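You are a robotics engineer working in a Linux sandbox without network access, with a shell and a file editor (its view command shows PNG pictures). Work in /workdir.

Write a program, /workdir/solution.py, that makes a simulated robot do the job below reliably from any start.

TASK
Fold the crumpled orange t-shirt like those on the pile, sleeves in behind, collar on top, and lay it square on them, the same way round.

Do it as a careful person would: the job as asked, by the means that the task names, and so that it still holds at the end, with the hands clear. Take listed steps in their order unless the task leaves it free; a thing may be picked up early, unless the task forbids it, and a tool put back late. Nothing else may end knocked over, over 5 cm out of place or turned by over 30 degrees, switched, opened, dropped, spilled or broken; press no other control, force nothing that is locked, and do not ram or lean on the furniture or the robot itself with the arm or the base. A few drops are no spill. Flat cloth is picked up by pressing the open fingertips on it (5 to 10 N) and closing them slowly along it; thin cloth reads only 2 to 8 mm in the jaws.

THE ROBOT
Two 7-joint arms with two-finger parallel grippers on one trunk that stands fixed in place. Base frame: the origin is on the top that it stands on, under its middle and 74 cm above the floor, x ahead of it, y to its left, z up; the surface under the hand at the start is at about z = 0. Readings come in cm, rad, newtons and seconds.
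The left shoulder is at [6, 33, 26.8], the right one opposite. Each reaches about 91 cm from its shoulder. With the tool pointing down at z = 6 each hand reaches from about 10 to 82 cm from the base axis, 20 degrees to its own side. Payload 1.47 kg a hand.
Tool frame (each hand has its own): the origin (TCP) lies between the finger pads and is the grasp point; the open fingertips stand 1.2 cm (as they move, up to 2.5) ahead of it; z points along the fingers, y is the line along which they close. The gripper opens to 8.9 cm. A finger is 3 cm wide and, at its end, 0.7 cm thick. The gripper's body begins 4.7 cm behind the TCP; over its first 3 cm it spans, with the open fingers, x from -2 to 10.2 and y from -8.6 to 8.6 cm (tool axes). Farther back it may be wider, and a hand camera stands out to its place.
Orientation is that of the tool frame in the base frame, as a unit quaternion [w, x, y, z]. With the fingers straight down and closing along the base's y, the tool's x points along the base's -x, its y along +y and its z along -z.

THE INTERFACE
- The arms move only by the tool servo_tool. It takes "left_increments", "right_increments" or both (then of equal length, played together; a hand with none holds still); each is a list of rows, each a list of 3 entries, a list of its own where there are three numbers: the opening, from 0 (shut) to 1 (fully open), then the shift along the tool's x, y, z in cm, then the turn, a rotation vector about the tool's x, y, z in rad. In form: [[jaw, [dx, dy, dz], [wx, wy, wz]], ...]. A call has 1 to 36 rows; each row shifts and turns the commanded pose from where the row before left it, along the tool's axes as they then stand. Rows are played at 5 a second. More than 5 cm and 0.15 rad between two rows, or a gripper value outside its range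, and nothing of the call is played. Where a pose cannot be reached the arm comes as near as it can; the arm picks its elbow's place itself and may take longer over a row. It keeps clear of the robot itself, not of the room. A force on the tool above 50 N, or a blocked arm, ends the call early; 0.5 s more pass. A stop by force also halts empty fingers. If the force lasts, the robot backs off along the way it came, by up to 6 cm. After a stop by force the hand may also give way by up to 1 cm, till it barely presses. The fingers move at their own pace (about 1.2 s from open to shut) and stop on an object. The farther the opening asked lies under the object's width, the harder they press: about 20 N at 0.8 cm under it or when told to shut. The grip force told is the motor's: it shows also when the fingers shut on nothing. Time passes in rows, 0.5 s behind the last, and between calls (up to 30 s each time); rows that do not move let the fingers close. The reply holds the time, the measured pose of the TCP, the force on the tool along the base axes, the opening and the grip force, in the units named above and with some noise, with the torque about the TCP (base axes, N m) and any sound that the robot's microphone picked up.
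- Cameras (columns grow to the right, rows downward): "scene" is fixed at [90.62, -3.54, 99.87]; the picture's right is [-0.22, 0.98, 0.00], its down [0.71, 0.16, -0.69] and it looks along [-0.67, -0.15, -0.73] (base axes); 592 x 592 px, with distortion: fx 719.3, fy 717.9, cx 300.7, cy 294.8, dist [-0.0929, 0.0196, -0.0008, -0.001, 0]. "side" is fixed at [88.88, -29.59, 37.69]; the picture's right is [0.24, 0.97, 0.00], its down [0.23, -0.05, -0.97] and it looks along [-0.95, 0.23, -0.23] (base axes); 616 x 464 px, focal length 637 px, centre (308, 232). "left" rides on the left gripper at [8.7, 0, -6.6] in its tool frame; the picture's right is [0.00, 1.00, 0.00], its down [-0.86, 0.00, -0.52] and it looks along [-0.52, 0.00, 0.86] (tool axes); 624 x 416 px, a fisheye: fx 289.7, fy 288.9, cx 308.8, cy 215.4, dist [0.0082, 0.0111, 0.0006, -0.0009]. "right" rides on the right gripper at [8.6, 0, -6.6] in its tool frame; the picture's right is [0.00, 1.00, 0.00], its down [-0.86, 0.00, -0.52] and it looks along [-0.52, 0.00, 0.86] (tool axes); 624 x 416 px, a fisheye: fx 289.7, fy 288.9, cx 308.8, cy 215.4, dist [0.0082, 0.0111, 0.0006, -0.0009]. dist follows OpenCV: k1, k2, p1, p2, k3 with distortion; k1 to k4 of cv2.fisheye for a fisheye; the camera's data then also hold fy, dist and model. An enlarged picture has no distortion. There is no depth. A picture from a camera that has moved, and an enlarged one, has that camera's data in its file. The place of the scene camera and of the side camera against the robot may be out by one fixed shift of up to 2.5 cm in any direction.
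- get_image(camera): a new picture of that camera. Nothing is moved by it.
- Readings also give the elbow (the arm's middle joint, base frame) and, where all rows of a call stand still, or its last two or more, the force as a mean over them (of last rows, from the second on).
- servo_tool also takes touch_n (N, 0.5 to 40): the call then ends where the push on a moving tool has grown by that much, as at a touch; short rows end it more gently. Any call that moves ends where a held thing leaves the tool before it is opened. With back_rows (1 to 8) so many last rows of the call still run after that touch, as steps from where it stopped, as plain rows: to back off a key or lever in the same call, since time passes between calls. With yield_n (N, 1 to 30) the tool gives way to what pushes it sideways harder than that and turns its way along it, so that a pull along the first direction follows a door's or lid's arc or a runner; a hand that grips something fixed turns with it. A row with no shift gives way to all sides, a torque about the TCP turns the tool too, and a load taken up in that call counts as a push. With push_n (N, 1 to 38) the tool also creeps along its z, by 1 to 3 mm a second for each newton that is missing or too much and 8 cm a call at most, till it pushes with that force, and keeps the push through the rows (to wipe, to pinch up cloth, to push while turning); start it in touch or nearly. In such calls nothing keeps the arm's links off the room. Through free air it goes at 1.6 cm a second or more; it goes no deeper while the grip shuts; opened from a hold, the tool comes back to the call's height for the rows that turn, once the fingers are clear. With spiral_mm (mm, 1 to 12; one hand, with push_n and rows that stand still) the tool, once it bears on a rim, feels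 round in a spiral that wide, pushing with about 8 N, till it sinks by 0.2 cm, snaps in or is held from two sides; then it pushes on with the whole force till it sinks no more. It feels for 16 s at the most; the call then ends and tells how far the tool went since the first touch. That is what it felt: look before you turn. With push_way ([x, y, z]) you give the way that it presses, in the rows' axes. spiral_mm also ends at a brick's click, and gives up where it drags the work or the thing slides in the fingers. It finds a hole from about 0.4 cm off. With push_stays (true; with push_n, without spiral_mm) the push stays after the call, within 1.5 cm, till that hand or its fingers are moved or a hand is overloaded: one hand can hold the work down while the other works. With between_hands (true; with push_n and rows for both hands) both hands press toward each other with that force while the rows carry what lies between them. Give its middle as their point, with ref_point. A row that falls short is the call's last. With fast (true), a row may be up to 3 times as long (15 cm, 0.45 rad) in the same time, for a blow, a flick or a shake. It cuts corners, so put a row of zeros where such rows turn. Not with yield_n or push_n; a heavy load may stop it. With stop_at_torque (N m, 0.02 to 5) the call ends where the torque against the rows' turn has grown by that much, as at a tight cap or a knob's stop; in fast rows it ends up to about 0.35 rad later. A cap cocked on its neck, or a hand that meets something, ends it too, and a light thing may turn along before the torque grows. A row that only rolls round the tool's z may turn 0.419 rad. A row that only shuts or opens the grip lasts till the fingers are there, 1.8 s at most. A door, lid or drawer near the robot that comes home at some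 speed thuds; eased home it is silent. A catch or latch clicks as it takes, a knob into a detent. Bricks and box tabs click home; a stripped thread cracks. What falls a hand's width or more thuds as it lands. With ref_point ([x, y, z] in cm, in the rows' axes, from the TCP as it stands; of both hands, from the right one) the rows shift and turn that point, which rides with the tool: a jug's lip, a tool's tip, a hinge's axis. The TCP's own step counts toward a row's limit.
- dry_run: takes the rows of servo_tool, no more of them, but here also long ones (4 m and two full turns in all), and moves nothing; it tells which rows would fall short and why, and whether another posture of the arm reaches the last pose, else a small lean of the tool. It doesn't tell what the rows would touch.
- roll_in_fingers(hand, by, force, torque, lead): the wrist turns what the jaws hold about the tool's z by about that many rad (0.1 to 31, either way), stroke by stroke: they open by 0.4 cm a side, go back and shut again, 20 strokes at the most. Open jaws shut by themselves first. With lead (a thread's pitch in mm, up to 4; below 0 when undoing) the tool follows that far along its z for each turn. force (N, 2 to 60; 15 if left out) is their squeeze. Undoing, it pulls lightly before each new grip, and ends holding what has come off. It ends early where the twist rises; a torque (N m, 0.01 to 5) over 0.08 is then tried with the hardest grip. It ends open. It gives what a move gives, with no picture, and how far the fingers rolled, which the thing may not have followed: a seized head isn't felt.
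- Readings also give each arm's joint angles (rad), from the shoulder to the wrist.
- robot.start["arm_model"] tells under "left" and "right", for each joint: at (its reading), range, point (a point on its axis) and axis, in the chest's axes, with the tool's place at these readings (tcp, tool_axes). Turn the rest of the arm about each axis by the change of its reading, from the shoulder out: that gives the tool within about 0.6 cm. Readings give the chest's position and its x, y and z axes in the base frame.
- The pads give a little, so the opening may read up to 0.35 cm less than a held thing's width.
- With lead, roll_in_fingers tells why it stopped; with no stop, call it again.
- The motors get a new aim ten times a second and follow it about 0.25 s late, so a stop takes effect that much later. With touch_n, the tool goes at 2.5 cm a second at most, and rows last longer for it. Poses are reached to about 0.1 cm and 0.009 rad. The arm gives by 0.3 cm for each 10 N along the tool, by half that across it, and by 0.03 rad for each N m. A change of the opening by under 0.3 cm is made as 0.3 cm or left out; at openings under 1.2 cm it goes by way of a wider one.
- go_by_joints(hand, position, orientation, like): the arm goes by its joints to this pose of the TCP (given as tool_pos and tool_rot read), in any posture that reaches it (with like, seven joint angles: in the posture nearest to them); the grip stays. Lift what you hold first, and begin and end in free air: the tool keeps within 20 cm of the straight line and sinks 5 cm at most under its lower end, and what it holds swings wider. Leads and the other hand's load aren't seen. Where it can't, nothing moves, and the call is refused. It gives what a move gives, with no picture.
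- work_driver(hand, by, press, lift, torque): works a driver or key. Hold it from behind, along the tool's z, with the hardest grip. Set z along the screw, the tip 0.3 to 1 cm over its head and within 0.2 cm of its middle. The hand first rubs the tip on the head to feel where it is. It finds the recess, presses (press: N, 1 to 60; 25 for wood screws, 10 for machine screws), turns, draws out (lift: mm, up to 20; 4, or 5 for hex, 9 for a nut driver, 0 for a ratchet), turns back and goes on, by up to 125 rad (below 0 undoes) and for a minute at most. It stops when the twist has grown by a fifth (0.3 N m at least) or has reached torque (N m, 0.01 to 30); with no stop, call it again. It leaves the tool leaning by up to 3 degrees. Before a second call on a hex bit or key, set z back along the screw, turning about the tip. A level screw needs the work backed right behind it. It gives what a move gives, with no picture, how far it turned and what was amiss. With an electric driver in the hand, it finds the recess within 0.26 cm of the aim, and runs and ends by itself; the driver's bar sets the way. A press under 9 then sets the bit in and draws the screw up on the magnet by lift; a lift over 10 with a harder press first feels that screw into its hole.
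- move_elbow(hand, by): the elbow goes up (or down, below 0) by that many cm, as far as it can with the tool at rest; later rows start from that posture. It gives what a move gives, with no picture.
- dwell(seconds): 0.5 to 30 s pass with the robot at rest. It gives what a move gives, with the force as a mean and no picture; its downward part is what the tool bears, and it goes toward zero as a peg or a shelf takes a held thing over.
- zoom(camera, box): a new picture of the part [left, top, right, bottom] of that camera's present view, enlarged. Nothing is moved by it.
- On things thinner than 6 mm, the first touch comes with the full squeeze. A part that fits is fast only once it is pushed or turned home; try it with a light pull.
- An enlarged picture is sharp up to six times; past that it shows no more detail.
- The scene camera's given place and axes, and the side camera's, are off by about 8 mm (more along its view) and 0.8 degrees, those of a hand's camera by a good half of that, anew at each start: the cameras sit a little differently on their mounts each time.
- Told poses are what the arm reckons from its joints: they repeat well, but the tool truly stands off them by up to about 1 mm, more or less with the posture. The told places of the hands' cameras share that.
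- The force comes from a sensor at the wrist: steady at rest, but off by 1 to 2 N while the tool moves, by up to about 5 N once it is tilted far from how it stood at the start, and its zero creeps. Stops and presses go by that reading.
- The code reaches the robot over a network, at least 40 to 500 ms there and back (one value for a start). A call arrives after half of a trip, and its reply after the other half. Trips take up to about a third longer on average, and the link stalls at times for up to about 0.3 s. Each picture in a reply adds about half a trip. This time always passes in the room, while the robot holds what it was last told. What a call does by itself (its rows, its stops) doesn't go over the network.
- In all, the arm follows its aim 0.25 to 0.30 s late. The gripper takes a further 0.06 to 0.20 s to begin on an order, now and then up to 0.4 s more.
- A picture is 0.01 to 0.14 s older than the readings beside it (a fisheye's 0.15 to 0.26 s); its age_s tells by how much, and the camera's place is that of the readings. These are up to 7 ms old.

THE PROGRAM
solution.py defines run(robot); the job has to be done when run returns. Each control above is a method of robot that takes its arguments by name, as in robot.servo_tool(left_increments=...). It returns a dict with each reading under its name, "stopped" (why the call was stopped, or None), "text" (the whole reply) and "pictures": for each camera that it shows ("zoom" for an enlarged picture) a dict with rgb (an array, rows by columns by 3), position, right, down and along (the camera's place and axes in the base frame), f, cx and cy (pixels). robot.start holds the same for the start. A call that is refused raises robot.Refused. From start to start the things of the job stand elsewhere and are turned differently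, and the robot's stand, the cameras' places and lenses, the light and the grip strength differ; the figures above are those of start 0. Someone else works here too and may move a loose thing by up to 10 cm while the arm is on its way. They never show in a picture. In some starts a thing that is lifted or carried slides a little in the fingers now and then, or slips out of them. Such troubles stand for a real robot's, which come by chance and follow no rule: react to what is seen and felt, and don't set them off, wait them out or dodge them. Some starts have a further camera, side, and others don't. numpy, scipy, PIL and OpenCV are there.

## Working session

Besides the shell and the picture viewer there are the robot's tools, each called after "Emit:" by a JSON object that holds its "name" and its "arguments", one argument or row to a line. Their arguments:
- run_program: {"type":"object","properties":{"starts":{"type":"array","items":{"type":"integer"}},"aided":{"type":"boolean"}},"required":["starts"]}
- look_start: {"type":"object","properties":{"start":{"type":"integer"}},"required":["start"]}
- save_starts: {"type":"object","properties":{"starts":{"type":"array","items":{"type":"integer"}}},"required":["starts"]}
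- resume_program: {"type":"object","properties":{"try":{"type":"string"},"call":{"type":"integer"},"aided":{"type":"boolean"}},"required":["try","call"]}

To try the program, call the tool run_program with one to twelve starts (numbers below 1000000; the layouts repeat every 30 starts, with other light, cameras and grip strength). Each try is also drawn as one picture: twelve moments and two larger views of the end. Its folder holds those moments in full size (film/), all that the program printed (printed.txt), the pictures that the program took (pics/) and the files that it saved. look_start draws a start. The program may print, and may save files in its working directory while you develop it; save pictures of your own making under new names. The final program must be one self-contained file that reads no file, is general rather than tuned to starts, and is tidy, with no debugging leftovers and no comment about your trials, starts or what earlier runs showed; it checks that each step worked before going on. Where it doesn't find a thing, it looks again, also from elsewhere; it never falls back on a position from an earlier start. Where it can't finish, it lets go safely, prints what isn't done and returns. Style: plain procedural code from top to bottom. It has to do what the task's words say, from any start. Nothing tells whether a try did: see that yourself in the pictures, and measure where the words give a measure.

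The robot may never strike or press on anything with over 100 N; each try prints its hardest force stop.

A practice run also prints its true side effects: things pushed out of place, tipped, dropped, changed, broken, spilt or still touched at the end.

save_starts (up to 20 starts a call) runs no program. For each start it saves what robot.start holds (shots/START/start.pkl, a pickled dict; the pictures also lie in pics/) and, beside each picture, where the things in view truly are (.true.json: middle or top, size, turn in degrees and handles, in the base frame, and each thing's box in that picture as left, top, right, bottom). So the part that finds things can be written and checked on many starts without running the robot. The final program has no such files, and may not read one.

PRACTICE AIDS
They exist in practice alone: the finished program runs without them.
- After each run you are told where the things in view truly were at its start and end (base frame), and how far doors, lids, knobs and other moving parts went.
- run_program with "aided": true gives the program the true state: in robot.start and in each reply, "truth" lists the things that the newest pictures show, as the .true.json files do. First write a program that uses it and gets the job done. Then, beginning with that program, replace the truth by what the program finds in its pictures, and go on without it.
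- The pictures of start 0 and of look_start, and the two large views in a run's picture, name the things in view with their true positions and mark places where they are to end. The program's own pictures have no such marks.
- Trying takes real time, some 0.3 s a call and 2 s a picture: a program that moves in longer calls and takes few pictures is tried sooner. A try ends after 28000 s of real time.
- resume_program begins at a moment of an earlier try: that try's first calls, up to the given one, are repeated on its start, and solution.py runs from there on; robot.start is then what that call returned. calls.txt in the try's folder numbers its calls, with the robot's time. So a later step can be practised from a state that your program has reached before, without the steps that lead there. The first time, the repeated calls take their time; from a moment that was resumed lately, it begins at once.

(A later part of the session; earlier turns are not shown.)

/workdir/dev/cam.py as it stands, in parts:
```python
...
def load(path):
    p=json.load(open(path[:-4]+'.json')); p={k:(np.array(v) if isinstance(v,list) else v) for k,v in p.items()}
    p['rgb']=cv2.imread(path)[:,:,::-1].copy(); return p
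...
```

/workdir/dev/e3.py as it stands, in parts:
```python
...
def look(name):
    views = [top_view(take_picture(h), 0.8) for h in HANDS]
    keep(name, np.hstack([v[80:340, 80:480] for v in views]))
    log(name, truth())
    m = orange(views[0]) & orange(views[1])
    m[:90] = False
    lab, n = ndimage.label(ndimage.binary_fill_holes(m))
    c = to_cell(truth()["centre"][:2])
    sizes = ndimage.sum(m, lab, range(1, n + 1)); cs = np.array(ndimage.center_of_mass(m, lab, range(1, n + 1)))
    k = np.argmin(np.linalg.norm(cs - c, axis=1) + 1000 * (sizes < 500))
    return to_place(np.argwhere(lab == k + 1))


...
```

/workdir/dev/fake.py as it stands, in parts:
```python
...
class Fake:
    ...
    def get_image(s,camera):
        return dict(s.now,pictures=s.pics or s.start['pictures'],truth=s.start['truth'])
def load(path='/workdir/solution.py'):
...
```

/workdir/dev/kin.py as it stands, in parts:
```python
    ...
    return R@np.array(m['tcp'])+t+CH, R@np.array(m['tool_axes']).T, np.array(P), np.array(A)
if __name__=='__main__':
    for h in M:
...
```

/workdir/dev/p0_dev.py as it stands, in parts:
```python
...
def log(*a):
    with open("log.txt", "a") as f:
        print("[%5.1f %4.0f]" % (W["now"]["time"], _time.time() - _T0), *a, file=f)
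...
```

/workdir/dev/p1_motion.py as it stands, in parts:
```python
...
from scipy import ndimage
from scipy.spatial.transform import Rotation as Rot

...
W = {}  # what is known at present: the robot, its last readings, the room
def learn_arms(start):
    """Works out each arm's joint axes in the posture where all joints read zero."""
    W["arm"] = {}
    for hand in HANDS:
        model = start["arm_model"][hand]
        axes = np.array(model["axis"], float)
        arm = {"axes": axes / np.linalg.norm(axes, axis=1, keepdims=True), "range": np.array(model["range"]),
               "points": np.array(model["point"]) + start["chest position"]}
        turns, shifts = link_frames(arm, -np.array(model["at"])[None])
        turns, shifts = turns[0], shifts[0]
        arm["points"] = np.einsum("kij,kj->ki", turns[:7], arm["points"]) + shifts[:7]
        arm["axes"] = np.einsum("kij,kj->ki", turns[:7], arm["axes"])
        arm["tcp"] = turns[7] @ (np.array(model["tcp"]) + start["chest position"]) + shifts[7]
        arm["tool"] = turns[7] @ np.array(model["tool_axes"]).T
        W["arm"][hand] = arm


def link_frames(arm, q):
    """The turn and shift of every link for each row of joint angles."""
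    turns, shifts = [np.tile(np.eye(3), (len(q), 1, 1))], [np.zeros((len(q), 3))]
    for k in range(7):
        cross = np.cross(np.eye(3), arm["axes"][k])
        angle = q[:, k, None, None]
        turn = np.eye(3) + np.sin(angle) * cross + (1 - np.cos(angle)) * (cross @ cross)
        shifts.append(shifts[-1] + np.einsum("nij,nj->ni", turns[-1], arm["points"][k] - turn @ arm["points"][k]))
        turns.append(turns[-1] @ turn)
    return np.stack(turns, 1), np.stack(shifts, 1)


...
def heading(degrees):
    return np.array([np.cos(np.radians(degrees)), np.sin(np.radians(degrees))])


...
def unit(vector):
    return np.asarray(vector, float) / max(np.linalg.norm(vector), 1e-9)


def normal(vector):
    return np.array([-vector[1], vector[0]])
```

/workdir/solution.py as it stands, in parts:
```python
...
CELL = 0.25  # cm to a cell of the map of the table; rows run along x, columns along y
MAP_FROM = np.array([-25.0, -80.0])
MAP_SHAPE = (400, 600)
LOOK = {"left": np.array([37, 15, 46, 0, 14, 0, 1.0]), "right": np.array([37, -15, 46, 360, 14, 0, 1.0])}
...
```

View /workdir/dev/a.png

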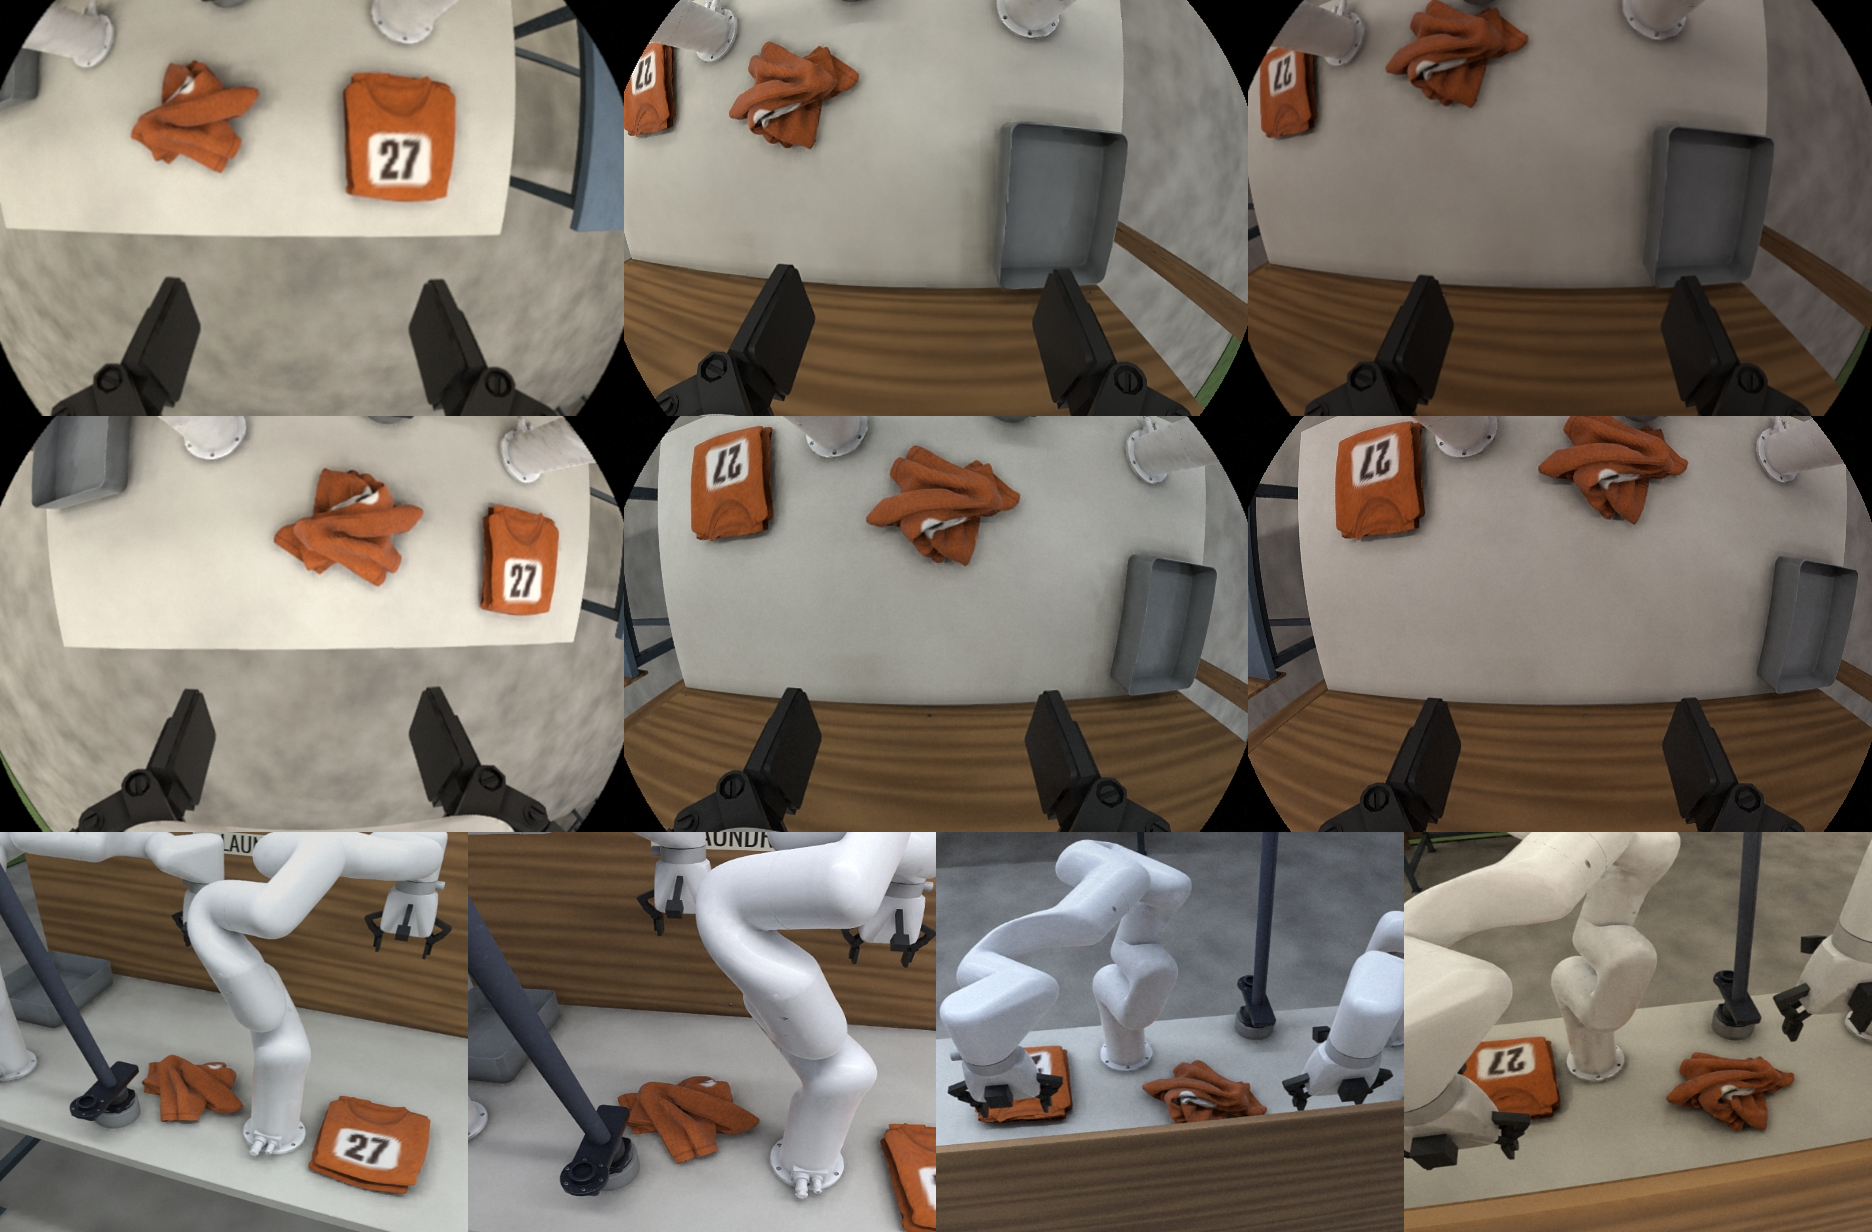

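```bash
cd /workdir; cp dev/p2_view.py dev/p2_old.py; cat > dev/p2_view.py <<'E'


CELL = 0.25  # cm to a cell of the map of the table; rows run along x, columns along y
MAP_FROM = np.array([-25.0, -80.0])
MAP_SHAPE = (400, 640)
PLACES = MAP_FROM + CELL * np.indices(MAP_SHAPE).transpose(1, 2, 0)
# Half the outline of the flat shirt, in cm across from its middle line and along from its hem.
HEM_CORNER, ARMPIT, CUFF, SLEEVE_TIP = np.array([(17.0, 0), (16.8, 27.3), (20.1, 26.2), (25.5, 34.7)])
SHOULDER, NECK = np.array([(15.2, 41.0), (5.9, 45.2)])
SIDE_OUTLINE = np.array([(4, 0), HEM_CORNER, ARMPIT, CUFF, SLEEVE_TIP, SHOULDER, NECK])


def take_picture(camera):
    reply = W["robot"].get_image(camera=camera)
    W["truth"] = reply.get("truth")  #DEV
    return reply["pictures"][camera]


def top_view(picture, height):
    """A hand camera's picture as a map of the level at that height, and the cells that it shows."""
    offset = np.dstack([PLACES, np.full(MAP_SHAPE, height)]) - picture["position"]
    x, y, z = offset @ picture["right"], offset @ picture["down"], offset @ picture["along"]
    radius = np.hypot(x, y) + 1e-9
    angle = np.arctan2(radius, z)
    scale = angle * np.polyval(np.r_[picture["dist"][::-1], 1], angle ** 2) / radius
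    columns, rows = picture["cx"] + picture["f"] * x * scale, picture["cy"] + picture["fy"] * y * scale
    rgb = np.ascontiguousarray(picture["rgb"])
    view = cv2.remap(rgb, columns.astype(np.float32), rows.astype(np.float32), cv2.INTER_LINEAR)
    seen = (angle < 1.04) & (rows > 1) & (rows < len(rgb) - 2) & (columns > 1) & (columns < rgb.shape[1] - 2)
    view = cv2.GaussianBlur(view.astype(np.float32), (0, 0), 0.7) + 1
    pale = seen & (view[..., 2] > 0.6 * view[..., 0]) & (PLACES[..., 0] < 48)
    bright = view[pale].sum(1) > np.median(view[pale].sum(1))
    return view / np.median(view[pale][bright], axis=0), seen


def orange(view):
    red, green, blue = view.transpose(2, 0, 1)
    return (green < 0.7 * red) & (blue < 0.6 * red) & (red > 0.15)


def depth_in(mask):
    """How far each cell lies inside the mask, in cm; below zero outside."""
    inside, outside = (cv2.distanceTransform(m.astype(np.uint8), cv2.DIST_L2, 0) for m in (mask, ~mask))
    return CELL * np.where(mask, inside - 0.5, 0.5 - outside)


def value_at(field, places):
    cells = (np.asarray(places, float) - MAP_FROM) / CELL
    return ndimage.map_coordinates(field, np.moveaxis(cells, -1, 0), order=1, mode="nearest")


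def blobs(mask, least):
    """The connected parts of a mask that cover at least so many square cm, the largest first."""
    labels, count = ndimage.label(mask)
    areas = np.bincount(labels.ravel(), minlength=count + 1)[1:] * CELL ** 2
    return [labels == k + 1 for k in np.argsort(-areas) if areas[k] >= least]


def box_of(mask, along=None):
    """Middle, direction, width and length of the smallest rectangle round a mask, and how full it is."""
    points = PLACES[mask].astype(np.float32)
    middle, (length, width), angle = cv2.minAreaRect(points)
    way = heading(angle)
    if width > length if along is None else abs(way @ along) < 0.707:
        way, width, length = normal(way), length, width
    if along is not None and way @ along < 0:
        way = -way
    width, length = width + CELL, length + CELL
    return {"middle": np.array(middle), "along": way, "width": width, "length": length,
            "fill": len(points) * CELL ** 2 / (width * length)}


def beyond_box(box, places):
    """How far places lie outside a rectangle; below zero inside."""
    offset = places - box["middle"]
    return np.maximum(np.abs(offset @ box["along"]) - box["length"] / 2,
                      np.abs(offset @ normal(box["along"])) - box["width"] / 2)


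def find_table_end(views):
    """Where the table ends ahead, and whether a board stands there rather than the grey floor lying beyond."""
    x, middle = PLACES[:, 0, 0], np.abs(PLACES[0, :, 1]) < 24
    bare = np.hstack([np.where((view[..., 1:2] < 0.58 * view[..., :1]), 1.0, view)[:, middle] for view, _ in views])
    profile = np.log(np.median(bare, axis=1))
    steps = np.abs(ndimage.gaussian_filter1d(profile, 2, axis=0, order=1)).sum(1) * ((x > 40) & (x < 71))
    end = np.argmax(steps > 0.6 * steps.max())
    end += np.argmax(steps[end:end + 8])
    red, _, blue = np.median(profile[end + 4:end + 16], axis=0)
    return x[end], red - blue > 0.3


def find_print(view, seen, near=None):
    """The rectangle of a whole white print that lies on orange cloth, or None."""
    cloth = orange(view) & seen
    holes = ndimage.binary_fill_holes(cloth) & ~cloth
    for hole in blobs(holes, 60):
        box = box_of(hole)
        if box["fill"] > 0.82 and box["length"] < 14 and (near is None or np.linalg.norm(box["middle"] - near) < 14):
            return box
    return None


def find_cloth(views):
    """The shirt's silhouette from both hands' views, with its outline and how much of the print shows."""
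    fields, weights, holes = [], [], []
    for view, seen in views:
        cloth = orange(view) & seen & (PLACES[..., 0] < W["end"] + (-0.5 if W["board"] else 3))
        cloth = ndimage.binary_opening(cloth & (beyond_box(W["pile"], PLACES) > 0.6), iterations=1)
        solid = ndimage.binary_fill_holes(cloth)
        holes.append(solid & ~cloth & (view[..., 2] > 0.55 * view[..., 0]))
        fields.append(np.clip(depth_in(solid), -4, 4))
        weights.append(np.clip(depth_in(seen), 0.001, 2))
    field = np.average(fields, axis=0, weights=weights)
    parts = blobs((field > 0) & (beyond_box(W["pile"], PLACES) > 0.6), 60)
    clear = [(part & (beyond_box(W["pile"], PLACES) > 6) & (np.abs(PLACES[..., 1]) < 42)).sum() for part in parts]
    if not parts or max(clear) * CELL ** 2 < 40:
        return None
    mask = ndimage.binary_fill_holes(parts[int(np.argmax(clear))])
    contour = max(cv2.findContours(mask.astype(np.uint8), cv2.RETR_EXTERNAL, cv2.CHAIN_APPROX_NONE)[0], key=len)
    outline = ndimage.gaussian_filter1d(MAP_FROM + CELL * contour[:, 0, ::-1], 1.5, axis=0, mode="wrap")
    normals = np.roll(outline, -3, 0) - np.roll(outline, 3, 0)
    normals = np.c_[normals[:, 1], -normals[:, 0]] / (np.linalg.norm(normals, axis=1, keepdims=True) + 1e-9)
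    normals *= np.sign(np.sum((outline - outline.mean(0)) * normals))
    known = depth_in(views[0][1] | views[1][1])
    real = (value_at(known, outline) > 0.8) & (outline[:, 0] < W["end"] - 0.8)
    return {"mask": mask, "depth": depth_in(mask), "area": mask.sum() * CELL ** 2, "middle": PLACES[mask].mean(0),
            "outline": (outline + 0.5 * CELL * normals)[real], "normals": normals[real],
            "print": min((hole & mask).sum() for hole in holes) * CELL ** 2}


def find_corners(cloth):
    """The silhouette's jutting corners: place, the way into the cloth, and the share of a disc that cloth fills."""
    inside = PLACES[cloth["mask"]][::3]
    tree, corners = cKDTree(inside), []
    shares = 3 * CELL ** 2 * tree.query_ball_point(cloth["outline"], 4.5, return_length=True) / (np.pi * 4.5 ** 2)
    for k in np.argsort(shares):
        tip = cloth["outline"][k]
        if shares[k] < 0.43 and all(np.linalg.norm(tip - other[0]) > 5 for other in corners):
            corners.append((tip, unit(inside[tree.query_ball_point(tip, 4.5)].mean(0) - tip), shares[k]))
    return corners


def sample_outline(corners):
    """Points a centimetre apart along an open polygon, with their outward normals and the edge each lies on."""
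    points, normals, edges = [], [], []
    for k, (a, b) in enumerate(zip(corners, corners[1:])):
        count = int(np.linalg.norm(b - a))
        points += [a + (b - a) * (i + 0.5) / count for i in range(count)]
        normals += [-normal(unit(b - a))] * count
        edges += [k] * count
    return np.array(points), np.array(normals), np.array(edges)


def match_sides(cloth):
    """Lays one side of the flat shirt's outline on the silhouette in all likely ways; the best fits come first."""
    points, normals, edges = sample_outline(SIDE_OUTLINE)
    weights = np.array([1.0, 1.0, 2.0, 1.5, 1.2, 0.6])[edges]
    tree = cKDTree(np.c_[cloth["outline"], 3 * cloth["normals"]])
    across = np.tile(cloth["normals"][::6], (2, 1))
    mirror = np.repeat([1, -1], len(across) // 2)[:, None]
    along = mirror * across[:, ::-1] * [-1, 1]
    origin = np.tile(cloth["outline"][::6], (2, 1)) - HEM_CORNER[0] * across - ARMPIT[1] / 2 * along
    for slack in np.geomspace(3, 0.8, 12):
        axes = np.stack([across, along], 1)
        places, ways = origin[:, None] + points @ axes, normals @ axes
        misses, nearest = tree.query(np.concatenate([places, 3 * ways], 2))
        trust = weights / (1 + (misses / slack) ** 2) ** 2
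        pivot = places.mean(1)
        arms, pull = places - pivot[:, None], cloth["normals"][nearest]
        slopes = np.dstack([pull, arms[..., 0] * pull[..., 1] - arms[..., 1] * pull[..., 0]])
        errors = ((cloth["outline"][nearest] - places) * pull).sum(2)
        gram = np.einsum("nk,nki,nkj->nij", trust, slopes, slopes) + np.diag([0.3, 0.3, 50])
        step = np.linalg.solve(gram, np.einsum("nk,nki,nk->ni", trust, slopes, errors)[..., None])[..., 0]
        spin = Rot.from_euler("z", step[:, 2:]).as_matrix()[:, :2, :2]
        origin, across, along = (np.einsum("nij,nj->ni", spin, v) for v in (origin - pivot, across, along))
        origin = origin + pivot + step[:, :2]
    misses = np.where(places[..., 0] > W["end"] - 0.8, np.minimum(misses, 1.4), np.minimum(misses, 3))
    costs, sides = misses @ weights / weights.sum(), []
    for k in np.argsort(costs)[:30]:
        if all(np.linalg.norm(places[k] - side["places"], axis=1).mean() > 4 for side in sides):
            sides.append({"origin": origin[k], "across": across[k], "along": along[k], "cost": costs[k],
                          "places": places[k], "misses": np.bincount(edges, misses[k]) / np.bincount(edges)})
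    return sides


def on_shirt(side, point):
    """The place on the table of a point given across and along the shirt."""
    return side["origin"] + np.asarray(point, float) @ [side["across"], side["along"]]


def edge_along(cloth, start, way, most=45):
    """How far the cloth reaches from a place inside it along a direction."""
    steps = np.arange(0, most, 0.1)
    return steps[np.argmax(value_at(cloth["depth"], start + steps[:, None] * way) < 0)]
E
python3 - <<'E'
s=open('/workdir/dev/p1_motion.py').read()
s=s.replace("from scipy.spatial.transform","from scipy.spatial import cKDTree\nfrom scipy.spatial.transform")
open('/workdir/dev/p1_motion.py','w').write(s)
E
cat > dev/off.py <<'E'
"""Offline look at the LOOK pictures of earlier tries."""
import sys,glob,json,cv2,numpy as np,time,os
sys.path.insert(0,'/workdir/dev')
from cam import load
def lib(*parts):
    G={}
    for p in parts or ('p1_motion','p2_view'): exec(compile(open(f'/workdir/dev/{p}.py').read(),p,'exec'),G)
    return G
def pairs(d):
    out=[]
    for f in sorted(glob.glob(d+'/pics/*_left.png'))[1:]:
        n=int(os.path.basename(f)[:3]); g=f'{d}/pics/{n+1:03d}_right.png'
        if os.path.exists(g):
            a,b=load(f),load(g)
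            if abs(a['position'][1]+b['position'][1])<3 and abs(a['position'][2]-b['position'][2])<2 and a['position'][2]>40: out.append((n,a,b))
    return out
def pile(G,sid):
    t=[t for t in json.load(open(f'/workdir/shots/{sid%30}/pics/000_left.true.json'))['things']+json.load(open(f'/workdir/shots/{sid%30}/pics/000_scene.true.json'))['things']+json.load(open(f'/workdir/shots/{sid%30}/pics/000_side.true.json'))['things'] if t['name'].startswith('folded')][0]
    return {'middle':np.array(t['centre'][:2]),'along':np.array([1.,0]),'width':21.5,'length':24.4}
def draw(G,views,cloth,sides,corners=(),text=''):
    im=np.clip(np.minimum(views[0][0],9)*0.5+views[1][0]*0.5,0,1.3)*190
    im=np.ascontiguousarray(im.astype(np.uint8)[:,:,::-1])
    px=lambda p:tuple(int(round(v)) for v in ((np.asarray(p)-G['MAP_FROM'])/G['CELL'])[::-1])
    if cloth:
        for p in cloth['outline'][::2]: im[px(p)[1],px(p)[0]]=(0,255,255)
    for s,c in zip(sides[:1],((255,0,0),(0,160,0))):
        for p in s['places']: cv2.circle(im,px(p),1,c,-1)
    for t,i,_ in corners: cv2.line(im,px(t),px(t+3*i),(0,255,0),1)
    im=im[100:350,165:455].copy()
    for i,l in enumerate(text.split('\n')): cv2.putText(im,l,(3,12+13*i),0,0.42,(200,0,0),1)
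    return im
def sheet(ims,cols=6):
    while len(ims)%cols: ims.append(ims[0]*0)
    cv2.imwrite('/workdir/dev/a.png',np.vstack([np.hstack(ims[i:i+cols]) for i in range(0,len(ims),cols)]))
if __name__=='__main__':
    G=lib(); W=G['W']; ims=[]
    for d in sorted(glob.glob(f'/workdir/runs/{sys.argv[1]}*'),key=lambda d:int(d.split('start')[-1].split('_')[0])):
        sid=int(d.split('start')[-1].split('_')[0]); W['pile']=pile(G,sid)
        for i,(n,a,b) in enumerate(pairs(d)):
            t0=time.time(); views=[G['top_view'](p,0.5) for p in (a,b)]
            if i==0:
                W['end'],W['board']=G['find_table_end'](views); print(sid,W['end'],W['board']); continue
            c=G['find_cloth'](views); s=G['match_sides'](c); k=G['find_corners'](c)
            ims.append(draw(G,views,c,s,k,'%d/%d a%d p%d c%.2f\n%s'%(sid,n,c['area'],c['print'],s[0]['cost'],s[0]['misses'].round(1))))
    print(time.time()-t0); sheet(ims)
E
python3 dev/off.py 006
```

```text
0 50.25 False
2 50.75 FalseTraceback (most recent call last):
  File "/workdir/dev/off.py", line 38, in <module>
    sid=int(d.split('start')[-1].split('_')[0]); W['pile']=pile(G,sid)
                                                           ~~~~^^^^^^^
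  File "/workdir/dev/off.py", line 18, in pile
    t=[t for t in json.load(open(f'/workdir/shots/{sid%30}/pics/000_left.true.json'))['things']+json.load(open(f'/workdir/shots/{sid%30}/pics/000_scene.true.json'))['things']+json.load(open(f'/workdir/shots/{sid%30}/pics/000_side.true.json'))['things'] if t['name'].startswith('folded')][0]
      ~~~~~~~~~~~~~~~~~~~~~~~~~~~~~~~~~~~~~~~~~~~~~~~~~~~~~~~~~~~~~~~~~~~~~~~~~~~~~~~~~~~~~~~~~~~~~~~~~~~~~~~~~~~~~~~~~~~~~~~~~~~~~~~~~~~~~~~~~~~~~~~~~~~~~~~~~~~~~~~~~~~~~~~~~~~~~~~~~~~~~~~~~~~~~~~~~~~~~~~~~~~~~~~~~~~~~~~~~~~~~~~~~~~~~~~~~~~~~~~~~~~~~~~~~~~~~~~~~~~~~~~~~~~~~~~~~~~~~~~~~^^^
IndexError: list index out of range
```

View /workdir/dev/a.png

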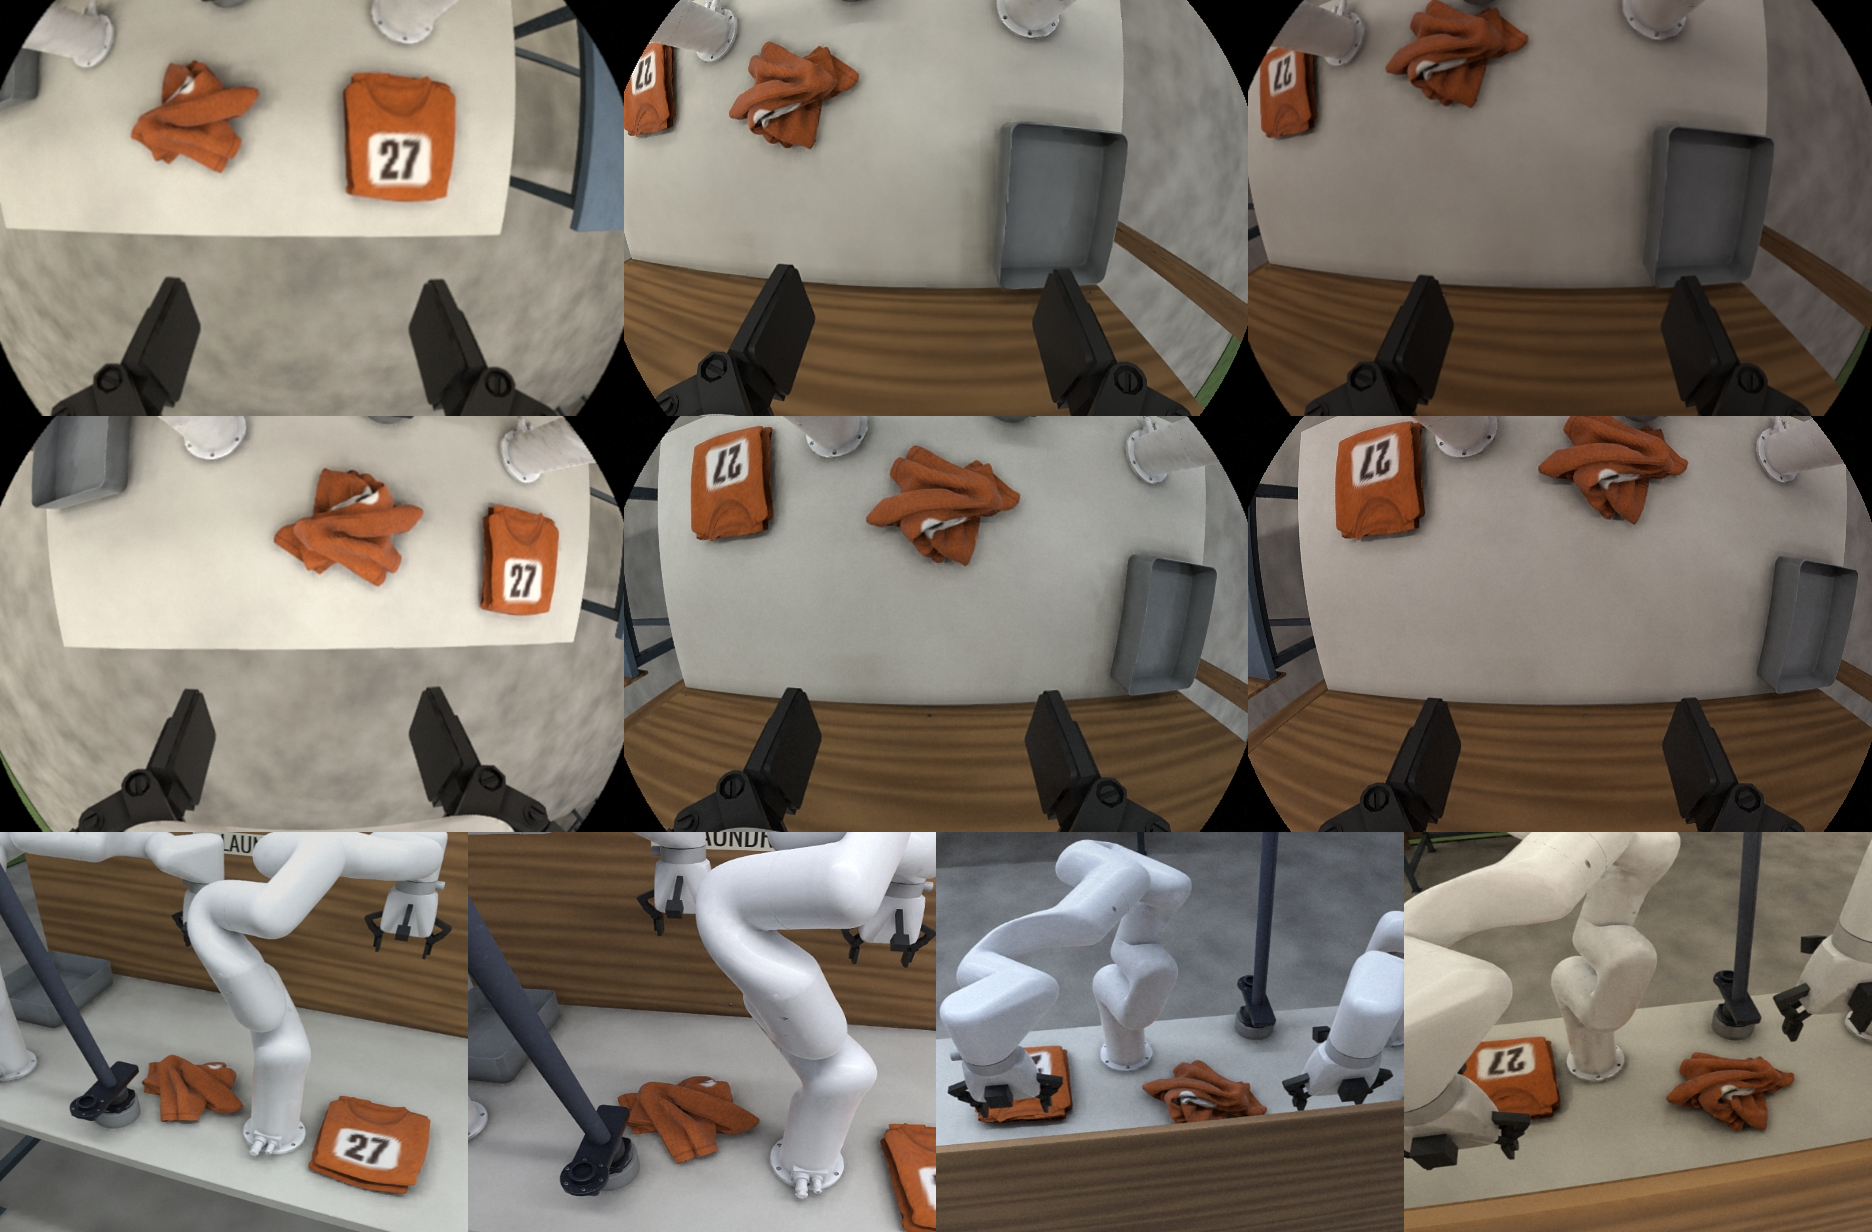

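```bash
cd /workdir; python3 - <<'E'
import json,glob
P={}
for s in range(30):
    ts=[t for f in glob.glob(f'shots/{s}/pics/*.true.json') for t in json.load(open(f))['things'] if t['name'].startswith('folded') and t['centre'][2]>2]
    P[s]=(ts[0]['centre'][:2]+[ts[0]['yaw']]) if ts else None
print(P)
for s in P:
    if P[s] is None and s in (0,1,2,3,7,8,10,21,23,27,28): P[s]=[30.7,32.1,91]
    if P[s] is None and s in (13,14,15,16,24,26,29): P[s]=[30.7,42.1,91]
json.dump(P,open('dev/piles.json','w'))
s=open('dev/off.py').read()
a=s.index("    t=[t for t in json"); b=s.index("def draw")
s=s[:a]+"    t=json.load(open('/workdir/dev/piles.json'))[str(sid%30)] or [9,-55,-89]\n    return {'middle':np.array(t[:2]),'along':np.array([-1.,0])*np.sign(t[1]),'width':21.5,'length':24.4,'top':4.1}\n"+s[b:]
open('dev/off.py','w').write(s)
E
python3 dev/off.py 006
```

```text
{0: [30.7, 32.1, 91.0], 1: [30.7, 32.1, 91.0], 2: [30.7, 32.1, 91.0], 3: None, 4: [9.3, -52.1, -89.0], 5: None, 6: [14.3, -57.1, -89.0], 7: None, 8: None, 9: [14.2, -57.1, -89.0], 10: [30.7, 32.1, 91.0], 11: [9.3, -52.1, -89.0], 12: None, 13: [30.7, 42.1, 91.0], 14: [30.7, 42.1, 91.0], 15: [30.7, 42.1, 91.0], 16: [30.7, 42.1, 91.0], 17: [9.2, -52.1, -89.0], 18: [14.3, -57.1, -89.0], 19: [14.3, -52.1, -89.0], 20: [14.2, -57.1, -89.0], 21: [30.7, 32.1, 91.0], 22: [9.3, -52.1, -89.0], 23: [30.7, 32.1, 91.0], 24: [30.7, 42.1, 91.0], 25: [14.3, -57.1, -89.0], 26: [30.7, 42.1, 91.0], 27: None, 28: [30.7, 32.1, 91.0], 29: [30.7, 42.1, 91.0]}
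0 50.25 False
2 50.75 False
3 51.0 False
6 63.0 True
7 50.25 False
8 50.25 False
10 50.75 False
19 63.5 True
20 63.25 True
21 51.0 False
23 50.75 False
27 51.0 False
0.13672685623168945
```

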